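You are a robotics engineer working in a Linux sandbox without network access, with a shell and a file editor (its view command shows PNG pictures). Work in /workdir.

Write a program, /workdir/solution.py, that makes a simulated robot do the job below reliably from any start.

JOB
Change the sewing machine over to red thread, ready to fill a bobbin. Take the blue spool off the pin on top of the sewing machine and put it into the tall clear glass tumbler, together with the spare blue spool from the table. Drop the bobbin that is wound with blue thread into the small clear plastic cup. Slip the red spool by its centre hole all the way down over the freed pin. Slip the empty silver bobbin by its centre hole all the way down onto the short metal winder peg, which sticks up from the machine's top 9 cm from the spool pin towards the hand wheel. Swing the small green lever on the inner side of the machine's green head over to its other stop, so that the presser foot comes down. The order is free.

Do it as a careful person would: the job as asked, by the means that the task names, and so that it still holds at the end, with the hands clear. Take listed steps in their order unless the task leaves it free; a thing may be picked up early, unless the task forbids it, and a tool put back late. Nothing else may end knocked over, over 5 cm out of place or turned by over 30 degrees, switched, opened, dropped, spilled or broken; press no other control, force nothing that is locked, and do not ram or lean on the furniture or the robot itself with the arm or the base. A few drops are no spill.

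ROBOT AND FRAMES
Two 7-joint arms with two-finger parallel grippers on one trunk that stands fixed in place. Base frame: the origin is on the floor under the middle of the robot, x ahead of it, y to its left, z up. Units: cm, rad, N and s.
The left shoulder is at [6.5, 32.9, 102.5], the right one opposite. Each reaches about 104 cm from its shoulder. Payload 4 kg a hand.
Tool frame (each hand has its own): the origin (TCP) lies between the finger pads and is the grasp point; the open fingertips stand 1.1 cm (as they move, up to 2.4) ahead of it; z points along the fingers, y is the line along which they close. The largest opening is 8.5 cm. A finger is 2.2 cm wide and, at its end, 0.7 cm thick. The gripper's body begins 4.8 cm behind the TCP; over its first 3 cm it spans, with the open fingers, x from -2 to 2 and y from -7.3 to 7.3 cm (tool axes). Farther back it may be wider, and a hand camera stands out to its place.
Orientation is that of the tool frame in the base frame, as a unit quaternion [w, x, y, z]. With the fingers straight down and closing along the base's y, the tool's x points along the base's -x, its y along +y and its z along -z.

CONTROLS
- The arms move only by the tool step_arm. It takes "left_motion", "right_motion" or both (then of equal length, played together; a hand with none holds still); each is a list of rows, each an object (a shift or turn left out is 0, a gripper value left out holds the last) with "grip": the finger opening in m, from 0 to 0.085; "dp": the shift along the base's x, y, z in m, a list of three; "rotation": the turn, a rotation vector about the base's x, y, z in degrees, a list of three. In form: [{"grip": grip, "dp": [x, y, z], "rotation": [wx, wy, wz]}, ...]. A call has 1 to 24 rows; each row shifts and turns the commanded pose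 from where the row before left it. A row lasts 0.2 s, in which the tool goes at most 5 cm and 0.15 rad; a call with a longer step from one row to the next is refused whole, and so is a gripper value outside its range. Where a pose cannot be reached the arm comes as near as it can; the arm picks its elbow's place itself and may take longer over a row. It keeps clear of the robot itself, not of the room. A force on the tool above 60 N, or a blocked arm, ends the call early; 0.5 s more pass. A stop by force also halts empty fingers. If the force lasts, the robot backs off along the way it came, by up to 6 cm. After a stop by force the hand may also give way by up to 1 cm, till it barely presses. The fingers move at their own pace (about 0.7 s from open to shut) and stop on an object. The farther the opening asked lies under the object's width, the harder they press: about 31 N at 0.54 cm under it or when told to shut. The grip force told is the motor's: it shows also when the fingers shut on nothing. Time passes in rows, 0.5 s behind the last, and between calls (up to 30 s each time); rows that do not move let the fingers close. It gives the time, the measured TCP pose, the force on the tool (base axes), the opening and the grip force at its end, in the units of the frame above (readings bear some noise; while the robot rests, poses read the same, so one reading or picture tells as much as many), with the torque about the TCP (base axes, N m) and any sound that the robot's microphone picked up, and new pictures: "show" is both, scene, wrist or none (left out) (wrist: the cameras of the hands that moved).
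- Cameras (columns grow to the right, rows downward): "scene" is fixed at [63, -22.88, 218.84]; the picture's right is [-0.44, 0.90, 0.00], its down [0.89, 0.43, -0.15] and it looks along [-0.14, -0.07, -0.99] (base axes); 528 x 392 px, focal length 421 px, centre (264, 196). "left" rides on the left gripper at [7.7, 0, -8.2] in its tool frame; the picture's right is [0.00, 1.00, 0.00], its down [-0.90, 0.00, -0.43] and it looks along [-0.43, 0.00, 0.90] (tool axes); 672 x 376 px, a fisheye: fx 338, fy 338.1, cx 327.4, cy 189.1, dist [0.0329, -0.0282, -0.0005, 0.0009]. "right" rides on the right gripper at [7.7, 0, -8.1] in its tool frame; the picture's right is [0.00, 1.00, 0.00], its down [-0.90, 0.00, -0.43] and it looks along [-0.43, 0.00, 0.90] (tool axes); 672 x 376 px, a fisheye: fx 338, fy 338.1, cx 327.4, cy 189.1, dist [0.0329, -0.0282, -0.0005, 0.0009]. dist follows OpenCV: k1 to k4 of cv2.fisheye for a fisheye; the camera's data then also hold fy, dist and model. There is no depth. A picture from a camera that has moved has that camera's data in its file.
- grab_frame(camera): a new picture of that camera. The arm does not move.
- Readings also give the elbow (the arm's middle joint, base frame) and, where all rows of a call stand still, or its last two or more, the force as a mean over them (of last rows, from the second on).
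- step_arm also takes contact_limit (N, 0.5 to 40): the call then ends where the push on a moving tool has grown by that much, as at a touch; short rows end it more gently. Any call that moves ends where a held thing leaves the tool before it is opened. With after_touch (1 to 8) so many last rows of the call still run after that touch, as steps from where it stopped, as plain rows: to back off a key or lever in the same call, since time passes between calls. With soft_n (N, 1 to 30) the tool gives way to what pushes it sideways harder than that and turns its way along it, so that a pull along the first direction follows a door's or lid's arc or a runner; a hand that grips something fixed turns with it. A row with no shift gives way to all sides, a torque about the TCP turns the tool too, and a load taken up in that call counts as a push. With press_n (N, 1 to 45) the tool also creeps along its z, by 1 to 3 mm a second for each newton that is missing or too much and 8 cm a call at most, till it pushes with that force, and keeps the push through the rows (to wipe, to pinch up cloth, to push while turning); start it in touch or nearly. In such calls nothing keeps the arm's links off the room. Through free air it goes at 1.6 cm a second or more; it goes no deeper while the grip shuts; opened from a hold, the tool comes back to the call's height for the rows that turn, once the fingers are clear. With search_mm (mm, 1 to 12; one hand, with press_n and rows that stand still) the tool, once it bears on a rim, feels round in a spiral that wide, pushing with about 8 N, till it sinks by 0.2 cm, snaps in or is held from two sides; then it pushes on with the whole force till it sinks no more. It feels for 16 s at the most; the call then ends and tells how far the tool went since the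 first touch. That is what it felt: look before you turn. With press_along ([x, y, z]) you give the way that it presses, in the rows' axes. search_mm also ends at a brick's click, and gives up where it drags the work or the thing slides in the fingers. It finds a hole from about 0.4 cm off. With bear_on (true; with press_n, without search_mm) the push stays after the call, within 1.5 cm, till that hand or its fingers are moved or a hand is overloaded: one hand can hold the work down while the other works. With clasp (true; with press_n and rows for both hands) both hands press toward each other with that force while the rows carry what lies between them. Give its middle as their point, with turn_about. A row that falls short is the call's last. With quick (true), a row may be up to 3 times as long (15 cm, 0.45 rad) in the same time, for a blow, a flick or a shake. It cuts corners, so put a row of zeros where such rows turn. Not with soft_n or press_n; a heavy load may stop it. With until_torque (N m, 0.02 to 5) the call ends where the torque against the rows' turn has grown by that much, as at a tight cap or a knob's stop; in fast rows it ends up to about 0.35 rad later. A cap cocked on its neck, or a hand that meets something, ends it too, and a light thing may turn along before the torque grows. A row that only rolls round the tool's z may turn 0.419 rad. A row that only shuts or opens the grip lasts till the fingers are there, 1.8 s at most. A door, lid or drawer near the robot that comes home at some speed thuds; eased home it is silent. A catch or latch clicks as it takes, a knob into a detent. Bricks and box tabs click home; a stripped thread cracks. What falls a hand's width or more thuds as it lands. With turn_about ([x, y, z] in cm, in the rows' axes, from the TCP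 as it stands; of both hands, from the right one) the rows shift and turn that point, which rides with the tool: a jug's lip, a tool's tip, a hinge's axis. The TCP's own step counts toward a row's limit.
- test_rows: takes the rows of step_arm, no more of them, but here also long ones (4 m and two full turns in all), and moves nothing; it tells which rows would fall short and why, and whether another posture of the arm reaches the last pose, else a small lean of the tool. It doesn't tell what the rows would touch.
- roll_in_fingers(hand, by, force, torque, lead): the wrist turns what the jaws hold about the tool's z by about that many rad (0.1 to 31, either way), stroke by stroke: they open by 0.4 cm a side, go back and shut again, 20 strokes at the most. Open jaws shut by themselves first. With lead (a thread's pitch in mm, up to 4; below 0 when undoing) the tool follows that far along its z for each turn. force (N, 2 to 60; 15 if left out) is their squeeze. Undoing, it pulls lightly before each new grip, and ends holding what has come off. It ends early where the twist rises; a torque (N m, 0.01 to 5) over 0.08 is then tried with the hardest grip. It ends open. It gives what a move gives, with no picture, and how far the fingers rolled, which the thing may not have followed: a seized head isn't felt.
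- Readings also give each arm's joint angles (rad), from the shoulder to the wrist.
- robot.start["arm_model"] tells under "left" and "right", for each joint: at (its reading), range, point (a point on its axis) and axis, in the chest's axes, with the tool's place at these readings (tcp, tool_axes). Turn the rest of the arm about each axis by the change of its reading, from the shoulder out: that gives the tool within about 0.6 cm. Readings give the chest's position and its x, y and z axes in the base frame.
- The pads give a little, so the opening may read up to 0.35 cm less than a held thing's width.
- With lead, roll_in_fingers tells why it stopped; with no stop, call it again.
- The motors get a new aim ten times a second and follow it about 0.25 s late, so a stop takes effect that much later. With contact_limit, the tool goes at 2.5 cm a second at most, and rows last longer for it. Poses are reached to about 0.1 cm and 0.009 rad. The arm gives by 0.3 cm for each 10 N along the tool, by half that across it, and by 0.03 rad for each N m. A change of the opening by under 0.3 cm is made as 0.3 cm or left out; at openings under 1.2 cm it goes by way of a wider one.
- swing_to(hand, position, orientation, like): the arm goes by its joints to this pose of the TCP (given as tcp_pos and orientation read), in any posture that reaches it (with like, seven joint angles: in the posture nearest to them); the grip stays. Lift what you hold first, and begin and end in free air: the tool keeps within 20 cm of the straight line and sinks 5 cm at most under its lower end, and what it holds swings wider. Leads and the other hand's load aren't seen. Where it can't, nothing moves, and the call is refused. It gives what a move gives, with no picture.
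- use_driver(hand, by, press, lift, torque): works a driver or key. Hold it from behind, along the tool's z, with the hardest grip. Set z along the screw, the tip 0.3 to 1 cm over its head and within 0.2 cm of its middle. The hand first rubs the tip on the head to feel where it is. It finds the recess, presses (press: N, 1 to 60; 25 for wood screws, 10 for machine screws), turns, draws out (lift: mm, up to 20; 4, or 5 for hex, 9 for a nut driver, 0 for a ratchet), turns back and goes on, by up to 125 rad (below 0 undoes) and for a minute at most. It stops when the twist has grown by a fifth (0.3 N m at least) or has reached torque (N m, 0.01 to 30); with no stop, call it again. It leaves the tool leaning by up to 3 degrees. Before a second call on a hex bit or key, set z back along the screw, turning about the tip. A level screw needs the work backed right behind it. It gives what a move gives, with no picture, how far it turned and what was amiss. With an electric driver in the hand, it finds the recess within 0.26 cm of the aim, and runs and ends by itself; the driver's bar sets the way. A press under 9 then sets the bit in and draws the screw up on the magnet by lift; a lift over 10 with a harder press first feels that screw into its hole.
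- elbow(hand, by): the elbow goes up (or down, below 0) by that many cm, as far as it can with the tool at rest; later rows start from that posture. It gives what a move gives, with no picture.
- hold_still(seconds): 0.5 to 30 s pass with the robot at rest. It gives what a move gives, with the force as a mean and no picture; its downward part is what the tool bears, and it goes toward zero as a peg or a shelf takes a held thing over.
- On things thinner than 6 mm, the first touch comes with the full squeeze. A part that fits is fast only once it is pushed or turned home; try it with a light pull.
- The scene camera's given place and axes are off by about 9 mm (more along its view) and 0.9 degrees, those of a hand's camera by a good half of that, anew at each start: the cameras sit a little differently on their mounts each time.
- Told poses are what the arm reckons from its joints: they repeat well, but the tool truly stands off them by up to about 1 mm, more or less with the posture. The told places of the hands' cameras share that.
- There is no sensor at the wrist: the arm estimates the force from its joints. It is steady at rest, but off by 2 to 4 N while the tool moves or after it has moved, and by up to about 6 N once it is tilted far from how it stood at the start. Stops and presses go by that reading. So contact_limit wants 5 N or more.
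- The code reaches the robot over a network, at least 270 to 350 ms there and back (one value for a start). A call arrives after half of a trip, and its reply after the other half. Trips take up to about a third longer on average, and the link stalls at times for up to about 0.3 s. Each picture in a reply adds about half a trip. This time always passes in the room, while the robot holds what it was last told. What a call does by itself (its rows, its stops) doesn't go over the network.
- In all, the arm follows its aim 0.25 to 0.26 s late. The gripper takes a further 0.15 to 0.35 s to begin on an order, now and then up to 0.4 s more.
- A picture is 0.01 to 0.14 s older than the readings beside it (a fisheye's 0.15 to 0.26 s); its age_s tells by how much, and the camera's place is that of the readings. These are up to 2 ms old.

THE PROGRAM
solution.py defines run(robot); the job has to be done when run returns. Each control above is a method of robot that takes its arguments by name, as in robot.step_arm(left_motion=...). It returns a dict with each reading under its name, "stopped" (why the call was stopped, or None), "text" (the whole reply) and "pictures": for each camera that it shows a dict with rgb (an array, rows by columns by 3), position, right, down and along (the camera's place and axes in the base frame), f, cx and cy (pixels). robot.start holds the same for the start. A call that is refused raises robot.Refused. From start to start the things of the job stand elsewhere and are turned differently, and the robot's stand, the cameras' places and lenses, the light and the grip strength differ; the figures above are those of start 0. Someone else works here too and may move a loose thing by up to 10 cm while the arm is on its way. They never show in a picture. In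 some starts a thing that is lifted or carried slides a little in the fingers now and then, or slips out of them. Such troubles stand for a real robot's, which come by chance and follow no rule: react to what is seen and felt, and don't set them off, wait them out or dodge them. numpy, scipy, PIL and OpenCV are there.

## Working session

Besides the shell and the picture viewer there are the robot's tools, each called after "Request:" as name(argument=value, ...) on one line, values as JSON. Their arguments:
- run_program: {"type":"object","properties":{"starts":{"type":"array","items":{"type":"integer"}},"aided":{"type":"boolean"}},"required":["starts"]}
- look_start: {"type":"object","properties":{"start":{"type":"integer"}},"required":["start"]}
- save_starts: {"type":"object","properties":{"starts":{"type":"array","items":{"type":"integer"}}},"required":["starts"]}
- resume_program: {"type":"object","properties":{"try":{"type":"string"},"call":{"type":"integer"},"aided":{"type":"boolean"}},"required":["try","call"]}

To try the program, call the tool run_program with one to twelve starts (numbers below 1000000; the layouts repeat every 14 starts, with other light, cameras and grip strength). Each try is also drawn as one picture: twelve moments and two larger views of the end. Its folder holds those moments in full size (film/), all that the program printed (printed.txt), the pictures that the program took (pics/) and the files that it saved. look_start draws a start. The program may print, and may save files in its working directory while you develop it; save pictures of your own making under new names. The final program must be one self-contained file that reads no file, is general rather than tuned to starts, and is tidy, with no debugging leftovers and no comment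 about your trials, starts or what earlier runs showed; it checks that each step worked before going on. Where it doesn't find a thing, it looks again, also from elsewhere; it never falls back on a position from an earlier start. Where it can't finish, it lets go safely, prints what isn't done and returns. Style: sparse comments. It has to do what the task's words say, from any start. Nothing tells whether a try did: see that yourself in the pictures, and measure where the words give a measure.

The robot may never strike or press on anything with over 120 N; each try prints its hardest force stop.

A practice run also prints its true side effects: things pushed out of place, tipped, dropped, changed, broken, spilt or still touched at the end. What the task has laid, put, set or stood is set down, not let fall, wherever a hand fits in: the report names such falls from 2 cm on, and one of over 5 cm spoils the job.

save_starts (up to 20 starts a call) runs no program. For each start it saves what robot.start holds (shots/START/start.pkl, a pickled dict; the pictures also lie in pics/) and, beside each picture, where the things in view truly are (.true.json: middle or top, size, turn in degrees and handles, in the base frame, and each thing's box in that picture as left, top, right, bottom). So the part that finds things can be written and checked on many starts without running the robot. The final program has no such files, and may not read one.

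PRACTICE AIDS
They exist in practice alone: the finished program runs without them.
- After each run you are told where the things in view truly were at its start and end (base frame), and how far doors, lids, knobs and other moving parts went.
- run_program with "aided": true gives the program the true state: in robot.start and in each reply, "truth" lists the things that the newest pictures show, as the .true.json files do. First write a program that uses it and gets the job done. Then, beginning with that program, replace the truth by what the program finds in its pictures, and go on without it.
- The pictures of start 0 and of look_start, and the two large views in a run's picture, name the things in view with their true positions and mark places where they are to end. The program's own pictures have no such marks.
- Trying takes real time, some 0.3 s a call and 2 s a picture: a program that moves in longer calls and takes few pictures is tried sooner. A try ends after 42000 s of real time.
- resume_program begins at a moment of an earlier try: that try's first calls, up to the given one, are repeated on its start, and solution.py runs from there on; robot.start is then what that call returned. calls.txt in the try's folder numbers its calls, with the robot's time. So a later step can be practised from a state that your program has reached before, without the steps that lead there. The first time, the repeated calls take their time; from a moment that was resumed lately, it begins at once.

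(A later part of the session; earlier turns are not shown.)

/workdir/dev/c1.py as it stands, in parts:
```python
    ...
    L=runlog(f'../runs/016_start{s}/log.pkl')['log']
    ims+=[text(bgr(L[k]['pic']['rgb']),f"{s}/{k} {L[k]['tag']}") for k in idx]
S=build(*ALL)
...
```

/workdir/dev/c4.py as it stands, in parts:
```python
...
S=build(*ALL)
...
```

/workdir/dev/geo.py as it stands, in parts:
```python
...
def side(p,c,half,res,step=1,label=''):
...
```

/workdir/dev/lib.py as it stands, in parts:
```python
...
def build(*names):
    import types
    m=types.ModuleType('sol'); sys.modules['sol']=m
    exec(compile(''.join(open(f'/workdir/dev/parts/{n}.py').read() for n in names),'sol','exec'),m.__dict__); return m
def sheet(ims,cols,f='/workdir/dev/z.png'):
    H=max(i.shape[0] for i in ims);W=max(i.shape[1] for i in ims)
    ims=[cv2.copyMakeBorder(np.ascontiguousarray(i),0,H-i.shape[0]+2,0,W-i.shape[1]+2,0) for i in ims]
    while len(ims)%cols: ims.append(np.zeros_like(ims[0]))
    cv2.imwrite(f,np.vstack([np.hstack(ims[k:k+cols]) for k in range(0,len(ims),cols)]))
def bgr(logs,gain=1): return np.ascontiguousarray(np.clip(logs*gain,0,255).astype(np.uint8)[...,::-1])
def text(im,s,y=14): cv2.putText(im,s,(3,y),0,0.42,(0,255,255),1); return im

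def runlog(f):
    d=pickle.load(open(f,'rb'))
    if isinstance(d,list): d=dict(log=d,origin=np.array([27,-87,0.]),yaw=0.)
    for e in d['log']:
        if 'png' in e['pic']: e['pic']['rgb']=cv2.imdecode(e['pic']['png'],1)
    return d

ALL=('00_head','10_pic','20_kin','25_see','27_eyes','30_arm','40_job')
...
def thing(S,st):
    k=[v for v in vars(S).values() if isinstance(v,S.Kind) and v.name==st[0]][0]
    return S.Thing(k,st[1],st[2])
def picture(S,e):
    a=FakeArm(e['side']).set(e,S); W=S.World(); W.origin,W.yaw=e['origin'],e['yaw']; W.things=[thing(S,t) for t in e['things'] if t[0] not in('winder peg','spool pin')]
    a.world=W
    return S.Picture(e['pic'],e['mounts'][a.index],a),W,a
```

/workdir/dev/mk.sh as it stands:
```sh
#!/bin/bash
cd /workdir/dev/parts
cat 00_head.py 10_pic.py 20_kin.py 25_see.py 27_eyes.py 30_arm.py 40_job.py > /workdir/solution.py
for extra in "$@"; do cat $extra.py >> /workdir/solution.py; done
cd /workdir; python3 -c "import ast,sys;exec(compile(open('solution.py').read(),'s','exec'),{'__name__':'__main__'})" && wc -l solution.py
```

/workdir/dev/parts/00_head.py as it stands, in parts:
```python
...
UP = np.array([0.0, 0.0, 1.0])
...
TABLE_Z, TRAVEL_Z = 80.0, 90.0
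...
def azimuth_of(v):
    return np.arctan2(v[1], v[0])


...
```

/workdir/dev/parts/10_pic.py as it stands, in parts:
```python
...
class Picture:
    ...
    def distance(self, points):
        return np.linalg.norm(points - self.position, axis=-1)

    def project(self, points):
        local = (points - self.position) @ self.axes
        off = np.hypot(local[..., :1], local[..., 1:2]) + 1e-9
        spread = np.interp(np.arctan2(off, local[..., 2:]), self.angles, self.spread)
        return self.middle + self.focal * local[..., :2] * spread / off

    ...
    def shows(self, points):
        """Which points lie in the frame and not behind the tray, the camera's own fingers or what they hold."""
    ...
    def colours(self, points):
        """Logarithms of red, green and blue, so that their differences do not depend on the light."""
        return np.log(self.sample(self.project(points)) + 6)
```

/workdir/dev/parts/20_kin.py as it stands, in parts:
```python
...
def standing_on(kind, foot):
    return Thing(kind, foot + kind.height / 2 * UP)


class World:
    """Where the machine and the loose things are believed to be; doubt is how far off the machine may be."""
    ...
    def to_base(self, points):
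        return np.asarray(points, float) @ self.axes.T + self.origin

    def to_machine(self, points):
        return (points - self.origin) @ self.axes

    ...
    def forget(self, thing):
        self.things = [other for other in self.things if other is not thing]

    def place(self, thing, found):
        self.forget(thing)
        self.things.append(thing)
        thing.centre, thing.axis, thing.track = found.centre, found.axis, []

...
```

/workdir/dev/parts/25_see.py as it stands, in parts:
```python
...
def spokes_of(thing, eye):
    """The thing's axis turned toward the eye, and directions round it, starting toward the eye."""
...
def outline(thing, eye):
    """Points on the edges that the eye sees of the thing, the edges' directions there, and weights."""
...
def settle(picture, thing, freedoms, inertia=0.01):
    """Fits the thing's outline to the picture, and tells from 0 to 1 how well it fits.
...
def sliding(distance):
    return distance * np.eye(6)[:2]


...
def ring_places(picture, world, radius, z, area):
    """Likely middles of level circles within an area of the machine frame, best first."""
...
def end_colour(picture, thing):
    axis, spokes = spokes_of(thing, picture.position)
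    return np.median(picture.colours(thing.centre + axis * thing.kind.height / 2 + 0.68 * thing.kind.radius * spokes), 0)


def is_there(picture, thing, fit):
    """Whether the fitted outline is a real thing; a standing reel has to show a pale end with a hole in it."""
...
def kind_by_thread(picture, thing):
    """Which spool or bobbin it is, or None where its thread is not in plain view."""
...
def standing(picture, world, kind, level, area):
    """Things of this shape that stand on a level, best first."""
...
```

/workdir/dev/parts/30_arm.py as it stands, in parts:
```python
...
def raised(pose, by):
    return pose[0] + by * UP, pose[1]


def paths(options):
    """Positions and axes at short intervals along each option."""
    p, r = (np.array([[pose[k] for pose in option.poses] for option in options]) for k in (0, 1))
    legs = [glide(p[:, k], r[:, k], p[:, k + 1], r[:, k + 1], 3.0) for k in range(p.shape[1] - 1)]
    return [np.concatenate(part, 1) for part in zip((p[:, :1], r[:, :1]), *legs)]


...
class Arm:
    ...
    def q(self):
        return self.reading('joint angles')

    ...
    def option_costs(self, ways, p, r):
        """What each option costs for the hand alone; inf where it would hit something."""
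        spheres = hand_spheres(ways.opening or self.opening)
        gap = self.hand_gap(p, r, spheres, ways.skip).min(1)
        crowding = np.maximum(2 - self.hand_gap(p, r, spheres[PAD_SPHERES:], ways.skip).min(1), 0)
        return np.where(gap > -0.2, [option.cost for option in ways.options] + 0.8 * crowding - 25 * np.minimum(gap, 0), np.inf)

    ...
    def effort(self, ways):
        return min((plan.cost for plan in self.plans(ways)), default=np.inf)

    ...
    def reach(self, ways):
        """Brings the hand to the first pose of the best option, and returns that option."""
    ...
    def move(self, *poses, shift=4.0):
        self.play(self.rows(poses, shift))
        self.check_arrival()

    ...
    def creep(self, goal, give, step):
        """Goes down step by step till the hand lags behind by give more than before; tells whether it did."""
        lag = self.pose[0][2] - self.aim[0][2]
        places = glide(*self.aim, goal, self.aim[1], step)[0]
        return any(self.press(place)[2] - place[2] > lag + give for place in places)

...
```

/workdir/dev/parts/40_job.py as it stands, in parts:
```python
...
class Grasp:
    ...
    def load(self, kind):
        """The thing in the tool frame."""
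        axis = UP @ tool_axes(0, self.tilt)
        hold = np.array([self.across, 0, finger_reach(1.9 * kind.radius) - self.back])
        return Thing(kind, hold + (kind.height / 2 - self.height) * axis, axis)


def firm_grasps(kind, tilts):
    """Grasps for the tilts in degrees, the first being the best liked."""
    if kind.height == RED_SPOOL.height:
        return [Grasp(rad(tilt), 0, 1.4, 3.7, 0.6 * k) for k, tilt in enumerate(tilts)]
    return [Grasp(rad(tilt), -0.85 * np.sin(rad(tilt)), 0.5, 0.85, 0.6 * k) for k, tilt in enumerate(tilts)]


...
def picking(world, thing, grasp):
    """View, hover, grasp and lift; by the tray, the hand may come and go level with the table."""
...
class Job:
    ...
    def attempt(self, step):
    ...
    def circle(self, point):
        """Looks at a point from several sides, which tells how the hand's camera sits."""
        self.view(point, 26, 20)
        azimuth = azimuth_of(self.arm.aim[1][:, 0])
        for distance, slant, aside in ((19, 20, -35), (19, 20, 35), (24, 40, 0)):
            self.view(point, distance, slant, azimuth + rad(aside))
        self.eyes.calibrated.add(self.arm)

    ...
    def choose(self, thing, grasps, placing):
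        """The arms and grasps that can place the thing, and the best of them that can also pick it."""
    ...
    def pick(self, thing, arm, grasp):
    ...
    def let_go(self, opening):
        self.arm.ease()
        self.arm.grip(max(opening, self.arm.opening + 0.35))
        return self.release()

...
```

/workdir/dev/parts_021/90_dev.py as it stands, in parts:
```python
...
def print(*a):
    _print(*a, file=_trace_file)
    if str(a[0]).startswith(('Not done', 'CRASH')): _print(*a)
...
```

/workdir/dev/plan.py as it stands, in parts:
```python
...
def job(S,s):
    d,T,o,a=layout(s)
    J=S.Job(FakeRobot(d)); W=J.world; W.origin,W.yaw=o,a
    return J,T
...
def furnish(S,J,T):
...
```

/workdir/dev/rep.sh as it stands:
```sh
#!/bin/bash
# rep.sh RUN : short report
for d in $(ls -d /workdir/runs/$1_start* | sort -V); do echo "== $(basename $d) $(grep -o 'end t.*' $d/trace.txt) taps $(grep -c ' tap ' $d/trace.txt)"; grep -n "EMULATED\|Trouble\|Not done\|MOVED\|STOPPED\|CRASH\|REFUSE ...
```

```bash
cd /workdir/dev; cat > c6.py <<'EOF'
from c4 import *
cases=[(0,'wound',36.25,19.37),(6,'wound',36.35,16.09),(5,'wound',41.06,23.29),(1,'wound',36.77,16.92),(1,'wound',41.98,18.09),(9,'wound',36.11,17.3),(11,'wound',42.37,17.71),(3,'wound',34.37,15.05),(9,'wound',40.12,20.8),(11,'cup',36.13,26.31),(6,'spare',29.51,18.22),(5,'spare',23.59,17.42)]
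for s,name,x,y in cases:
    J,T=job(S,s); furnish(S,J,T); W=J.world; th=getattr(J,name); th.centre=W.to_base([x,y,th.centre[2]])
    if name!='spare':
        th=J.wound
        for t in (J.spare,J.red,J.empty,J.used): W.forget(t)
    print(s,name,x,y,'cup',W.to_machine(J.cup.centre)[:2],'tumbler',W.to_machine(J.tumbler.centre)[:2],'shoulders',[ (W.to_machine(a.chain.shoulder)[:2].round(),round(np.linalg.norm(a.chain.shoulder-th.centre))) for a in J.arms])
    o=''
    for g in S.firm_grasps(th.kind,(5,15,25,35,45,51,58,62,66,72)):
        ways=S.picking(W,th,g); p,r=S.paths(ways.options); c=J.arms[0].option_costs(ways,p,r); ok=np.isfinite(c)
        az=[(np.degrees(S.azimuth_of(q[0][:,1])-W.yaw)+90+180)%360-180 for q in r[ok]]
        o+=f"  {np.degrees(g.tilt):.0f}:{ok.sum()}"+(f"[{min(az):.0f},{max(az):.0f}]" if az else '')+''.join(a.side[0] for a in J.arms if np.isfinite(a.effort(ways)))
    print(o)
EOF
python3 c6.py
```

```text
0 wound 36.25 19.37 cup [41.6 14.6] tumbler [36.9 34. ] shoulders [(array([-46.,  86.]), 108), (array([-46.,  18.]), 85)]
  5:7[-180,175]  15:18[-180,175]  25:16[-130,170]  35:7[-135,-120]  45:5[-135,-125]  51:4[-140,-130]  58:3[-140,-135]  62:6[-145,-130]  66:4[-145,-140]  72:0
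6 wound 36.35 16.09 cup [40.9 13.9] tumbler [13.7 34. ] shoulders [(array([ 7., 81.]), 75), (array([-61.,  81.]), 119)]
  5:0  15:0  25:0  35:0  45:0  51:0  58:0  62:0  66:0  72:0
5 wound 41.06 23.29 cup [39.67 29.91] tumbler [29.06 34.44] shoulders [(array([ 16., 111.]), 94), (array([-31.,  64.]), 86)]
  5:46[-125,165]  15:47[-115,175]  25:44[-180,175]  35:25[-180,175]  45:22[-180,175]  51:17[-165,165]  58:13[90,150]  62:12[90,145]  66:11[90,140]  72:0
1 wound 36.77 16.92 cup [35.21 29.7 ] tumbler [12.8  35.43] shoulders [(array([  1., 106.]), 99), (array([-46.,  59.]), 96)]
  5:25[-180,175]  15:35[-180,175]  25:43[-180,175]  35:49[-180,175]  45:52[-180,175]  51:54[-180,175]  58:45[-180,175]  62:35[-170,170]  66:30[-160,160]  72:0
1 wound 41.98 18.09 cup [35.21 29.7 ] tumbler [12.8  35.43] shoulders [(array([  1., 106.]), 100), (array([-46.,  59.]), 100)]
  5:72[-180,175]  15:72[-180,175]  25:72[-180,175]  35:51[-180,175]  45:41[-180,175]  51:30[-155,155]  58:26[-145,145]  62:22[-140,140]  66:21[-140,140]  72:0
9 wound 36.11 17.3 cup [36.5 32.8] tumbler [10.5 31.8] shoulders [(array([-51.,  91.]), 116), (array([-51.,  23.]), 90)]
  5:12[-180,175]  15:26[-180,175]  25:36[-180,175]  35:43[-180,175]  45:42[-180,175]  51:42[-180,175]  58:46[-180,175]  62:40[-180,175]  66:32[-165,165]  72:0
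11 wound 42.37 17.71 cup [42.64 25.24] tumbler [32.67 35.21] shoulders [(array([-14.,  81.]), 88), (array([-61.,  34.]), 107)]
  5:72[-180,175]  15:60[-180,175]  25:56[-180,175]  35:27[-180,175]  45:24[-180,175]  51:17[75,155]  58:15[75,145]  62:13[80,140]  66:13[80,140]  72:0
3 wound 34.37 15.05 cup [38.4 28. ] tumbler [12.8 27.2] shoulders [(array([-21., 121.]), 121), (array([-21.,  53.]), 71)]
  5:0  15:0  25:3[-165,170]  35:6[-170,170]  45:4[-170,170]  51:5[-170,175]  58:6[-165,175]  62:4[-160,160]  66:2[-155,155]  72:0
9 wound 40.12 20.8 cup [36.5 32.8] tumbler [10.5 31.8] shoulders [(array([-51.,  91.]), 117), (array([-51.,  23.]), 94)]
  5:72[-180,175]  15:72[-180,175]  25:61[-180,175]  35:45[-180,175]  45:37[-180,175]  51:35[-180,175]  58:20[-155,155]  62:18[-150,150]  66:16[-145,145]  72:0
11 cup 36.13 26.31 cup [36.13 26.31] tumbler [32.67 35.21] shoulders [(array([-14.,  81.]), 79), (array([-61.,  34.]), 98)]
  5:3[55,65]  15:0  25:0  35:0  45:0  51:0  58:0  62:0  66:0  72:0
6 spare 29.51 18.22 cup [40.9 13.9] tumbler [13.7 34. ] shoulders [(array([ 7., 81.]), 70), (array([-61.,  81.]), 112)]
  5:0  15:0  25:0  35:0  45:0  51:0  58:0  62:0  66:0  72:0
5 spare 23.59 17.42 cup [39.67 29.91] tumbler [29.06 34.44] shoulders [(array([ 16., 111.]), 96), (array([-31.,  64.]), 75)]
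  5:0  15:0  25:0  35:0  45:0  51:0  58:0  62:0  66:0  72:0
```

```bash
cd /workdir/dev; cat > moves.py <<'EOF'
from lib import *
S=build(*ALL)
for f in sorted(sum((glob.glob(f'/workdir/runs/{g}_start*/log.pkl') for g in sys.argv[1:]),[])):
    d=pickle.load(open(f,'rb')); L=d['log'] if isinstance(d,dict) else d
    if not L or 'origin' not in L[-1]: continue
    W=S.World(); W.origin,W.yaw=L[-1]['origin'],L[-1]['yaw']
    seen=[]; out=[]
    for k,e in enumerate(L):
        for t in e['truth'] or []:
            if t['name'] in('thread spool','bobbin','tumbler','dosing cup') and abs(t['centre'][2]-dict(t=82.5 if t['name'][1]=='h' else 84.6,b=80.6,d=82.6)[t['name'][0]])<0.15:
                c=W.to_machine(np.array(t['centre']))[:2]
                if c[1]<0: continue
                old=[s for s in seen if s[0]==t['name']]
                dist=[np.linalg.norm(s[1]-c) for s in old]
                if old and 1.5<min(dist)<13 and not any('set_down' in x['tag'] for x in L[max(k-6,0):k]): out.append(f"{t['name']} {old[np.argmin(dist)][1].round(1)}->{c.round(1)} {min(dist):.1f} [{k}] t{e['t']:.0f} {e['tag'].split('.',1)[-1]}")
                if not old or min(dist)>1.5: seen.append((t['name'],c))
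    print(f.split('/')[-2],' | '.join(out))
EOF
python3 moves.py 01[0-8] 021 022
```

```text
016_start0 
016_start1 
016_start2 
016_start3 
017_start0 
017_start1 
017_start4 
017_start5 
017_start6 
017_start7 
018_start1 
018_start10 thread spool [-8.4 32.7]->[-16.6  32.4] 8.2 [28] t176 pick.approach
018_start11 thread spool [-1.2 34.2]->[-9.1 34.8] 7.9 [29] t173 pick.approach
018_start12 
018_start13 thread spool [-5.  31.4]->[-11.5  26.7] 8.0 [37] t219 pick.approach
018_start7 thread spool [25.  28.1]->[20.  22.4] 7.6 [14] t68 pick.approach
018_start8 thread spool [28. 29.]->[25.  33.2] 5.2 [12] t48 pick.approach
018_start9 
021_start15 thread spool [25.4 27.6]->[16.3 23.3] 10.1 [14] t64 pick.approach
021_start18 
021_start20 bobbin [ 6.9 27.9]->[ 9.4 29.3] 2.9 [25] t140 search.view | thread spool [-0.  28.4]->[-0.9 34.3] 6.0 [27] t152 pick.approach
021_start24 
021_start26 
021_start27 
022_start28 thread spool [26.5 29. ]->[26.2 22.2] 6.8 [12] t48 pick.approach | thread spool [26.2 22.2]->[25.8 19.9] 2.3 [13] t53 pick.approach
```

```bash
cd /workdir/dev; ./mk.sh 90_dev; python3 c4.py
```

```text
1861 solution.py
0 ['r36', 'r35', 'r45', 'r45', 'r45', 'lr'] 2s
1 ['r20', 'r35', 'r45', 'r45', 'r50', 'lr'] 4s
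2 ['r10', 'r28', 'r45', 'r30', 'r25', 'lr'] 4s
3 ['r10', 'r21', 'r45', 'r45', 'r10', 'r'] 3s
4 ['r10', 'r21', 'r45', 'r45', 'r35', 'lr'] 3s
5 ['r20', 'r28', 'r45', 'r45', 'shift(r15>r)', 'lr'] 5s
6 ['l20', 'l44', 'l45', 'l45', 'l25', 'lr'] 3s
7 ['l10', 'l21', 'l45', 'l45', 'l25', 'l'] 3s
8 ['r10', 'r21', 'r45', 'r30', 'r25', 'r'] 3s
9 ['r20', 'r21', 'r45', 'r30', 'r45', 'lr'] 4s
10 ['l20', 'r35', 'r45', 'r45', 'l50', 'lr'] 4s
11 ['l20', 'l44', 'l45', 'l45', 'l25', 'lr'] 3s
12 ['r20', 'r21', 'r45', 'r45', 'r25', 'lr'] 3s
13 ['l29', 'r44', 'r45', 'r45', 'l45', 'lr'] 3s
```

Request:
run_program(starts=[28], aided=true)

```text
start 28: the program ran to its end; ended at 324 s after 191 calls; force stops 0; side effects: none; picture: runs/023_start28/film.png
truly, at the start (base frame, cm): thread spool middle [52.0, -52.0, 111.5], turned 90.0 degrees; tumbler middle [88.9, -18.0, 84.6], turned 84.0 degrees; thread spool middle [78.2, -22.9, 82.5], turned -9.0 degrees; bobbin middle [85.1, -26.9, 80.6], turned -78.0 degrees; dosing cup middle [93.6, -37.4, 82.6], turned -104.0 degrees; thread spool middle [46.3, -19.3, 82.5], turned 103.0 degrees; spool pin top [52.0, -52.0, 109.1], turned 180.0 degrees; bobbin middle [57.9, -20.8, 80.6], turned 95.0 degrees; bobbin winder top [43.5, -50.0, 109.4], turned 180.0 degrees; presser foot lever middle [64.7, -44.1, 97.7], turned to 50.0 degrees (shut 0.0, open 50.0); sewing machine hand wheel middle [34.6, -50.0, 102.5], turned to -0.0 degrees (shut 0.0, open 360.0); bobbin winder spindle middle [43.5, -50.0, 109.7], turned to 0.0 degrees (shut 0.0, open 360.0); sewing machine cord middle [33.2, -71.4, 84.1]; bobbin winder slider middle [46.8, -47.1, 109.8], slid to 0.0 (shut 0.0, open 2.0); sewing machine speed dial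 middle [42.5, -41.9, 99.0], turned to 55.0 degrees (shut 0.0, open 110.0); sewing machine power switch middle [39.5, -41.9, 90.5], turned to -0.0 degrees (shut 0.0, open 50.0)
truly, at the end (base frame, cm): thread spool middle [90.4, -18.4, 83.7], turned 159.0 degrees; tumbler middle [88.8, -18.0, 84.6], turned 83.0 degrees; thread spool middle [87.4, -17.9, 83.7], turned 31.0 degrees; bobbin middle [93.6, -37.7, 81.0], turned -85.0 degrees; dosing cup middle [93.6, -37.4, 82.6], turned -104.0 degrees; thread spool middle [52.0, -51.9, 111.5], turned 102.0 degrees; spool pin top [52.0, -52.0, 109.1], turned -180.0 degrees; bobbin middle [43.5, -50.0, 110.0], turned 91.0 degrees; bobbin winder top [43.5, -50.0, 109.4], turned -178.0 degrees; presser foot lever middle [64.7, -44.2, 96.0], turned to -0.0 degrees (shut 0.0, open 50.0); sewing machine plug middle [30.0, -78.7, 100.0], turned -180.0 degrees; sewing machine hand wheel middle [34.6, -50.0, 102.5], turned to 0.0 degrees (shut 0.0, open 360.0); bobbin winder spindle middle [43.5, -50.0, 109.7], turned to 2.4 degrees (shut 0.0, open 360.0); sewing machine cord middle [33.2, -71.4, 84.1]; bobbin winder slider middle [46.8, -47.1, 109.8], slid to 0.0 (shut 0.0, open 2.0); sewing machine speed dial middle [42.5, -41.9, 99.0], turned to 55.0 degrees (shut 0.0, open 110.0)
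truly, parts that move: presser foot lever turns from 0 (shut) to 50 (open) degrees: 50 at the start, -0 to 50 on the way, -0 at the end; sewing machine hand wheel turns from 0 (shut) to 360 (open) degrees: -0 at the start, -0 to -0 on the way, 0 at the end; bobbin winder spindle turns from 0 (shut) to 360 (open) degrees: 0 at the start, -0.1 to 2.9 on the way, 2.4 at the end; bobbin winder slider slides from 0 (shut) to 20 (open) mm: 0 at the start, 0 to 0 on the way, 0 at the end; sewing machine speed dial turns from 0 (shut) to 110 (open) degrees: 55 at the start, 55 to 55 on the way, 55 at the end; sewing machine power switch turns from 0 (shut) to 50 (open) degrees: -0 at the start, -0 to -0 on the way, -0 at the end; needle drawer slides from 0 (shut) to 336 (open) mm: 0 at the start, 0 to 0 on the way, 0 at the end; sewing machine run button slides from 0 (shut) to 3 (open) mm: -0 at the start, -0 to -0 on the way, -0 at the end
```

```bash
cd /workdir/dev; ./rep.sh 023 30; python3 moves.py 023; cat > short.py <<'EOF'
# compact verdict from a run's tool output saved in its folder
import sys,glob,os
print(os.listdir(glob.glob(f'/workdir/runs/{sys.argv[1]}_start*')[0]))
EOF
python3 short.py 023; ./mk.sh 90_dev t_slip
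```

```text
== 023_start28 end t 323.6 taps 4
023_start28 
['film', 'calls.txt', 'solution.py', 'trace.txt', 'printed.txt', 'pics', 'log.pkl', 'film.png']
1884 solution.py
```

```bash
cd /workdir/dev; cat > parts/t_tray.py <<'EOF'

def _tuck(job, thing, places):
    w = job.world
    for x, y in places:
        spot = w.to_base([x, y, TABLE_Z])
        for grasp in firm_grasps(thing.kind, (58, 45, 66)):
            def ways(load):
                g = picking(w, standing_on(thing.kind, spot), grasp); g.skip += (thing,)
                return g
            _, best = job.choose(thing, [grasp], ways)
            if best:
                job.pick(thing, *best); arm = job.arm
                view, hover, out, at, lifted = arm.reach(ways(None)).poses
                arm.move(hover, out, raised(at, 0.25), shift=1.5)
                arm.creep(at[0] - 0.6 * UP, 0.15, 0.2)
                job.let_go(2.6 * thing.kind.radius)
                arm.move(out, lifted, shift=1.5)
                print('TUCKED', thing.kind.name, w.to_machine(thing.centre))
                w.place(thing, standing_on(thing.kind, np.r_[thing.centre[:2], TABLE_Z])); job.eyes.loose.append(thing)
                return

_survey0 = Job.survey
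def _survey(self):
    _survey0(self)
    rng = np.random.default_rng(int(abs(self.world.origin[0]) * 1e4))
    self.attempt(lambda: _tuck(self, self.wound, [(x, y) for y in rng.uniform(15.5, 17.5) + np.arange(3) for x in (27, 24)]))
    self.attempt(lambda: _tuck(self, self.spare, [(x, y) for y in rng.uniform(18.3, 19.5) + np.arange(2) for x in (18, 21, 15)]))
    for t in (self.wound, self.spare):
        t.centre = t.centre + self.world.axes @ [2, 6, 0]; t.track = []
Job.survey = _survey
EOF
sed -i 's/EMULATED\\|/EMULATED\\|TUCKED\\|/' rep.sh; ./mk.sh 90_dev t_tray
```

```text
1891 solution.py
```

Request:
run_program(starts=[31], aided=true)

```text
start 31: the program ran to its end; ended at 449 s after 249 calls; force stops 0; side effects: none; picture: runs/024_start31/film.png
truly, at the start (base frame, cm): thread spool middle [27.0, -87.0, 111.5], turned 90.0 degrees; tumbler middle [39.8, -59.8, 84.6], turned -176.0 degrees; thread spool middle [56.9, -56.0, 82.5], turned -73.0 degrees; bobbin middle [63.3, -66.1, 80.6], turned 96.0 degrees; dosing cup middle [65.4, -59.0, 82.6], turned 169.0 degrees; thread spool middle [19.8, -51.7, 82.5], turned 80.0 degrees; spool pin top [27.0, -87.0, 109.1], turned 180.0 degrees; bobbin middle [36.2, -52.8, 80.6], turned -55.0 degrees; bobbin winder top [18.5, -85.0, 109.4], turned 180.0 degrees; presser foot lever middle [39.7, -79.1, 97.7], turned to 50.0 degrees (shut 0.0, open 50.0)
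truly, at the end (base frame, cm): thread spool middle [38.4, -60.4, 83.7], turned 26.0 degrees; tumbler middle [39.8, -59.7, 84.6], turned -175.0 degrees; thread spool middle [41.0, -59.0, 83.7], turned -133.0 degrees; bobbin middle [65.4, -58.9, 81.0], turned 108.0 degrees; dosing cup middle [65.4, -59.0, 82.6], turned 169.0 degrees; thread spool middle [27.0, -87.1, 111.5], turned 130.0 degrees; spool pin top [27.0, -87.0, 109.1], turned -180.0 degrees; bobbin middle [18.5, -85.0, 110.0], turned -60.0 degrees; bobbin winder top [18.5, -85.0, 109.4], turned 174.0 degrees; presser foot lever middle [39.7, -79.2, 96.0], turned to -0.0 degrees (shut 0.0, open 50.0)
truly, parts that move: presser foot lever turns from 0 (shut) to 50 (open) degrees: 50 at the start, -0 to 50 on the way, -0 at the end; sewing machine run button slides from 0 (shut) to 3 (open) mm: -0 at the start, -0 to -0 on the way, -0 at the end; bobbin winder slider slides from 0 (shut) to 20 (open) mm: 0 at the start, 0 to 0 on the way, 0 at the end; bobbin winder spindle turns from 0 (shut) to 360 (open) degrees: 0 at the start, -7.8 to 0.8 on the way, -5.9 at the end; sewing machine speed dial turns from 0 (shut) to 110 (open) degrees: 55 at the start, 55 to 55 on the way, 55 at the end; sewing machine needle bar slides from 0 (shut) to 14 (open) mm: -0 at the start, -0 to -0 on the way, -0 at the end; sewing machine hand wheel turns from 0 (shut) to 360 (open) degrees: -0 at the start, -0 to -0 on the way, 0 at the end; sewing machine power switch turns from 0 (shut) to 50 (open) degrees: -0 at the start, -0 to -0 on the way, -0 at the end
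```

```bash
cd /workdir/dev; ./rep.sh 024 30; grep -v "tap \|push\|reach\|creep\|load\[" ../runs/024_start31/trace.txt | cut -c1-200 | sed -n 8,90p
```

```text
== 024_start31 end t 448.5 taps 18
58:TUCKED blue spool [20.95 19.94 82.5 ]
64:   MOVED blue bobbin [-1.82 -6.01  0.  ]
65:   MOVED blue spool [-1.91 -6.09 -0.  ]
66:Trouble: no clear way leads there
70:shift_aside blue spool   t 83.8
173:   MOVED cup [-58.49   2.32   0.  ]
217:   MOVED cup [58.38 -2.3   0.  ]
  [8] t31 survey.search.view r cpu0.5: tumbler[-0.19  0.06] empty_bobbin[0.03 0.1 ] red_spool[0.   0.12] yaw 0.7
  [9] t35 survey.search.view r cpu0.6: blue_spool[0.03 0.07] blue_bobbin[0.   0.02] cup[0.02 0.04] yaw 0.7
    choose ([], None) cpu0.1
    choose ([], None) cpu0.1
    choose ([], None) cpu0.1
    choose ([], None) cpu0.1
    choose ([], None) cpu0.1
    choose ([], None) cpu0.1
    choose ([], None) cpu0.1
    choose ([], None) cpu0.1
    choose ([], None) cpu0.1
    choose ([('r', 58)], None) cpu0.2
    choose ([], None) cpu0.1
    choose ([], None) cpu0.1
    choose ([], None) cpu0.1
    choose ([('r', 45)], None) cpu0.2
    choose ([], None) cpu0.1
    choose ([('r', 58)], None) cpu0.2
    choose ([('r', 45)], None) cpu0.2
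    choose ([], None) cpu0.1
    choose ([], None) cpu0.1
    choose ([], None) cpu0.1
    choose ([], None) cpu0.1
    choose ([], None) cpu0.1
    choose ([], None) cpu0.1
    choose ([], None) cpu0.1
    choose ([], None) cpu0.1
    choose ([], None) cpu0.1
    choose ([], None) cpu0.1
    choose ([], None) cpu0.1
    choose ([], None) cpu0.1
    choose ([], None) cpu0.1
    choose ([('r', 58)], ('right', 58)) cpu0.3
pick blue spool right tilt58 t 35.3
  [10] t49 _tuck.pick.approach r cpu0.4: tumbler[-0.16  0.02] cup[0.   0.01] blue_spool[-0.03  0.02] blue_bobbin[-0.01 -0.03] yaw 0.7
  [11] t52 _tuck.pick.approach r cpu0.6: cup[0.04 0.01] blue_spool[-0.05  0.03] blue_bobbin[ 0.02 -0.03] yaw 0.7
    feel False left [ 0.   -0.    0.01] cpu0.0
    let_go (array([ 47.71, -66.87,  80.  ]), 3.99) cpu0.0
TUCKED blue spool [20.95 19.94 82.5 ]
stow blue spool t 76.0
    choose ([('r', 20), ('r', 10), ('r', 29), ('r', 36), ('r', 43), ('r', 52)], ('right', 20)) cpu0.9
pick blue spool right tilt20 t 76.0
  [13] t80 fetch.pick.approach r cpu0.7: tumbler[-0.09 -0.01] red_spool[-0.21  0.07] blue_spool[-0.07 -0.04] blue_bobbin[ 0.12 -0.02] yaw 0.7
   MOVED blue bobbin [-1.82 -6.01  0.  ]
   MOVED blue spool [-1.91 -6.09 -0.  ]
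Trouble: no clear way leads there
recover t 82.7
stow blue spool t 83.8
    choose ([('r', 20), ('r', 10), ('r', 29), ('r', 36), ('r', 43), ('r', 52)], None) cpu0.9
shift_aside blue spool   t 83.8
    choose ([('r', 45), ('r', 25), ('r', 35), ('r', 15), ('r', 5), ('r', 58), ('r', 51), ('r', 66)], ('right', 66)) cpu1.0
pick blue spool right tilt66 t 83.8
  [14] t90 shift_aside.pick.approach r cpu0.5: tumbler[-0.05  0.08] red_spool[-0.2  0.1] blue_spool[-0.06 -0.06] yaw 0.7
  [15] t92 shift_aside.pick.approach r cpu0.6: tumbler[0.01 0.03] blue_bobbin[0.09 0.  ] blue_spool[-0.06 -0.06] yaw 0.7
    feel False left [ 0.04  0.01 -0.01] cpu0.0
set_down [26. 30. 80.] t 103.0
  [17] t105 shift_aside.set_down.approach r cpu0.4: tumbler[-0.04  0.04] red_spool[-0.14  0.08] blue_bobbin[ 0.06 -0.05] empty_bobbin[-0.06  0.06] yaw 0.7
  [18] t108 shift_aside.set_down.approach r cpu0.4: tumbler[-0.04  0.03] cup[ 0.02 -0.  ] blue_bobbin[ 0.03 -0.05] empty_bobbin[-0.07  0.04] yaw 0.7
    let_go (array([ 52.62, -56.74,  80.02]), 4.09) cpu0.0
    choose ([('r', 20), ('r', 10), ('r', 29), ('r', 36), ('r', 43), ('r', 52)], ('right', 20)) cpu0.9
pick blue spool right tilt20 t 121.4
  [19] t126 fetch.pick.approach r cpu0.1: tumbler[-0.02  0.03] cup[-0.   -0.01] red_spool[-0.09  0.05] blue_bobbin[ 0.   -0.04] empty_bobbin[-0.06  0.03] blue_spool[-0.03 -0.02] yaw 0.7
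  [20] t128 fetch.pick.approach r cpu0.5: tumbler[-0.02  0.05] blue_bobbin[ 0.05 -0.04] empty_bobbin[-0.07  0.06] blue_spool[-0.   -0.01] yaw 0.7
    feel False left [-0.03 -0.01 -0.02] cpu0.0
  [22] t139 stow.lower_spool.approach r cpu0.8: tumbler[-0.07  0.03] empty_bobbin[-0.03 -0.02] yaw 0.7
    count_spools (0, None) cpu0.1
  [23] t142 stow.lower_spool.approach r cpu0.5: tumbler[-0.05  0.01] red_spool[-0.07  0.05] empty_bobbin[-0.03  0.01] yaw 0.7
    feel False left [ 0.01 -0.02 -0.03] cpu0.0
  [24] t145 stow.lower_spool.check_unmoved r cpu0.5: tumbler[-0.09 -0.02] red_spool[-0.12  0.05] empty_bobbin[-0.04  0.02] yaw 0.7
    let_go (array([ 41.09, -58.85,  81.69]), 3.4) cpu0.0
  [25] t168 <module>.run.stow r cpu0.6: tumbler[-0.08  0.02] empty_bobbin[-0.04 -0.03] yaw 0.7
    count_spools (1, array([ 1.27,  0.72, -0.  ])) cpu0.1
stow blue spool t 167.8
    choose ([('r', 12), ('r', 2), ('r', 21), ('r', 28), ('r', 35), ('r', 44)], ('right', 21)) cpu0.9
pick blue spool right tilt21 t 167.8
  [26] t174 fetch.pick.approach r cpu0.5: blue_spool[-0.04 -0.01] winder_peg[-0.03  0.01] yaw 0.7
  [27] t177 fetch.pick.approach r cpu0.7: blue_spool[-0.01  0.  ] winder_peg[-0.02  0.01] yaw 0.7
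    feel False left [ 0.02 -0.   -0.01] cpu0.0
  [29] t190 stow.lower_spool.approach r cpu0.8: tumbler[-0.07  0.02] empty_bobbin[-0.05  0.  ] yaw 0.7
    count_spools (1, array([ 1.25,  0.72, -0.  ])) cpu0.1
  [30] t193 stow.lower_spool.approach r cpu0.6: tumbler[-0.07  0.02] red_spool[-0.07  0.02] empty_bobbin[-0.05  0.01] yaw 0.7
    feel False left [-0.02 -0.06 -0.05] cpu0.0
  [31] t196 stow.lower_spool.check_unmoved r cpu0.5: tumbler[-0.07  0.02] red_spool[-0.08  0.04] empty_bobbin[-0.04  0.04] yaw 0.7
```

```bash
cd /workdir/dev; sed -n '170,174p;214,218p' ../runs/024_start31/trace.txt | cut -c1-200; cat > b2.py <<'EOF'
from lib import *
S=build(*ALL)
L=runlog(sys.argv[1])['log']; ims=[]
for k in map(int,sys.argv[2:]):
    P,W,a=picture(S,L[k]); im=cv2.resize(bgr(P.rgb),None,fx=1.5,fy=1.5)
    for kind in (S.TUMBLER,S.CUP,S.RED_SPOOL,S.BLUE_BOBBIN):
        for t in S.standing(P,W,kind,80,S.TABLE_AREA):
            pts,_,w=S.outline(t,P.position)
            for p in P.project(pts[w>0]): cv2.circle(im,tuple((1.5*p+0.25).astype(int)),1,(0,255,0),-1)
            u=P.project(t.top)*1.5; named=S.kind_by_thread(P,t)
            cv2.putText(im,f"{named and named.name} {S.settle(P,t,S.sliding(0.1))[1]:.2f}",(int(u[0])+10,int(u[1])),0,0.5,(0,255,255),1)
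    ims.append(text(im,f"{k} {L[k]['tag']}"))
sheet(ims,2)
EOF
python3 b2.py ../runs/024_start31/log.pkl 14 15 33 34
```

```text
    reach right az -121 q [ 0.64  0.65  0.81  1.8   0.28  1.2  -2.1 ] cpu0.3
  [40] t293 fetch.pick.approach r cpu0.1: tumbler[-0.08  0.06] cup[ 0.03 -0.02] blue_bobbin[ 0.03 -0.03] empty_bobbin[-0.04  0.01] yaw 0.7
  [41] t296 fetch.pick.approach r cpu0.4: tumbler[-0.16  0.13] empty_bobbin[-0.06  0.01] cup[-58.46   2.29] yaw 0.7
   MOVED cup [-58.49   2.32   0.  ]
    feel False left [ 0.02 -0.02 -0.07] cpu0.0
pick blue bobbin right tilt25 t 383.9
    reach right az -116 q [-0.08  1.05  0.72  0.64 -0.17  1.57 -1.52] cpu0.4
  [47] t390 fetch.pick.approach r cpu0.2: tumbler[-0.05  0.  ] blue_bobbin[-0.   -0.04] cup[-0.08 -0.  ] yaw 0.7
   MOVED cup [58.38 -2.3   0.  ]
  [48] t393 fetch.pick.approach r cpu0.3: blue_bobbin[-0.03 -0.01] yaw 0.4
```

View /workdir/dev/z.png

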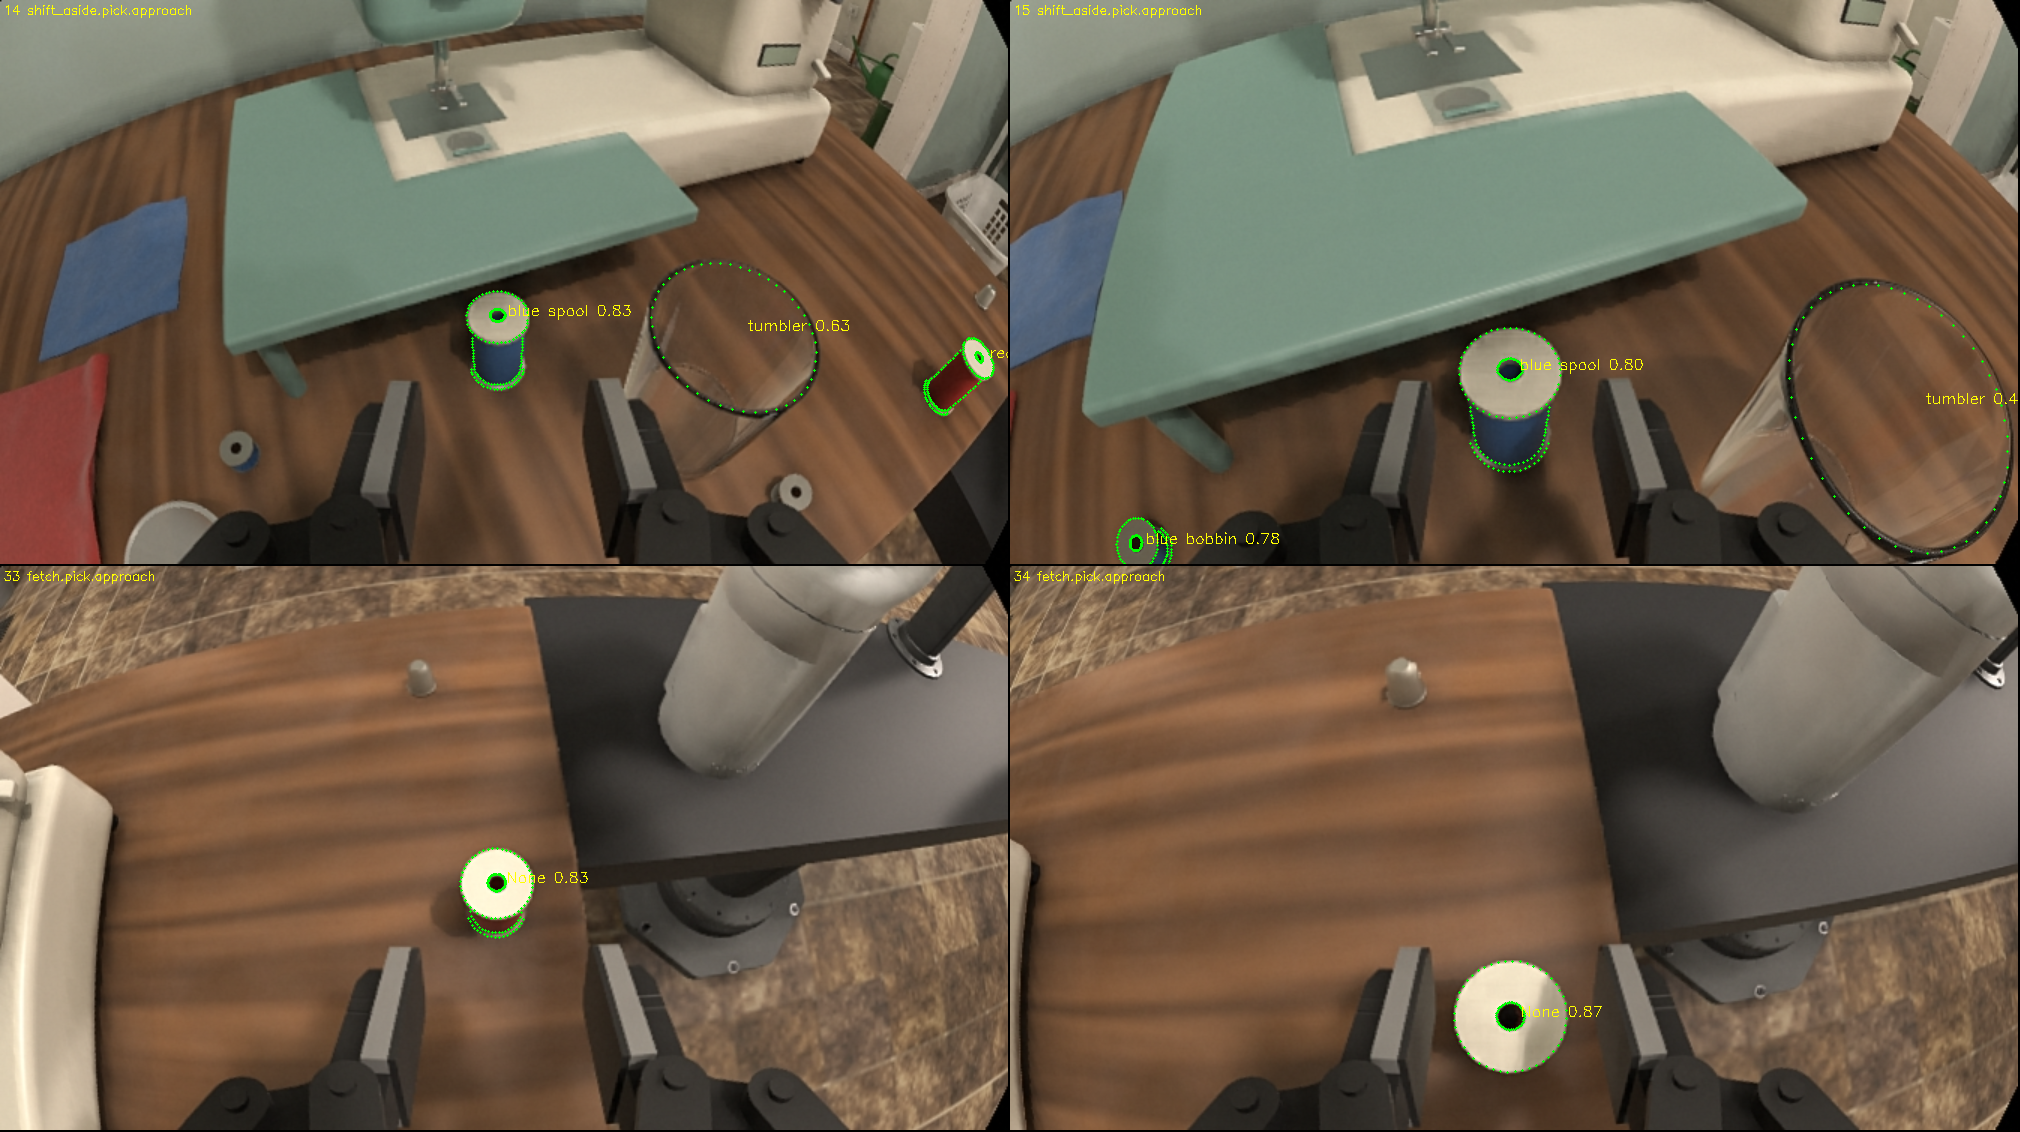

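```bash
cd /workdir/dev; python3 b2.py ../runs/024_start31/log.pkl 41 40; python3 - <<'EOF'
from lib import *
S=build(*ALL)
L=runlog('/workdir/runs/024_start31/log.pkl')['log']
P,W,a=picture(S,L[14])
for t in W.things:
    if 'bobbin' in t.kind.name:
        f,fit=S.settle(P,t,S.sliding(0.4)); print(t.kind.name,W.to_machine(t.centre),fit,S.is_there(P,f,fit),S.end_colour(P,f),P.distance(t.top),S.kind_by_thread(P,f))
        ax,sp=S.spokes_of(f,P.position); print(np.percentile(P.colours(f.top+0.16*sp),30,axis=0), P.shows(f.top+1.05*sp).mean())
print(W.to_machine(S.ring_places(P,W,1.05,81.15,S.TABLE_AREA))[:,:2].T)
EOF
```

```text
empty bobbin [ 9.61 34.23 80.57] 0.0 False [5.01 4.95 4.83] 29.742086766981554 None
[3.47 3.09 2.62] 0.0
blue bobbin [36.66 20.5  80.57] 0.7199296206235886 False [4.72 4.69 4.55] 29.7126023379293 None
[3.2  2.84 2.4 ] 0.5
[[ 36.6   9.5  -5.6  10.2  21.   -8.6  12.1  11.3   1.6  27.5  -3.2  22.4  13.6  37.3  -8.9  -1.2  -9.   31.5  16.1  -6.2 -13.6 -13.9  41.4  34.8  47.5  13.2  26.7
   20.6  19.3  35.   -8.9  35.    4.4  24.1  35.2  -5.4  43.1  15.5  11.1   2.8  39.9  -6.7  13.1  35.9  29.6 -10.2  17.4  17.1  37.8  10.4  -5.2  13.9  -9.5  49.5
    8.5  -6.5  14.4  43.1]
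 [ 20.5  34.3  35.4  15.6  20.5  33.2  15.6  35.1  40.9  15.3  40.9  18.6  32.   25.2  38.1  40.8  39.   15.4  31.6  38.8  35.2  36.2   7.6  23.4  11.5  15.7  20.3
   17.4  16.9  17.4  40.9  18.6  40.9  17.4  15.3  31.2  22.1  15.6  25.5  12.8  24.2  40.9  26.1  12.4  15.4  35.3  15.6  29.   22.4  31.6  38.8  29.3  11.7  12.2
   15.6  33.4  15.5   9.8]]
```

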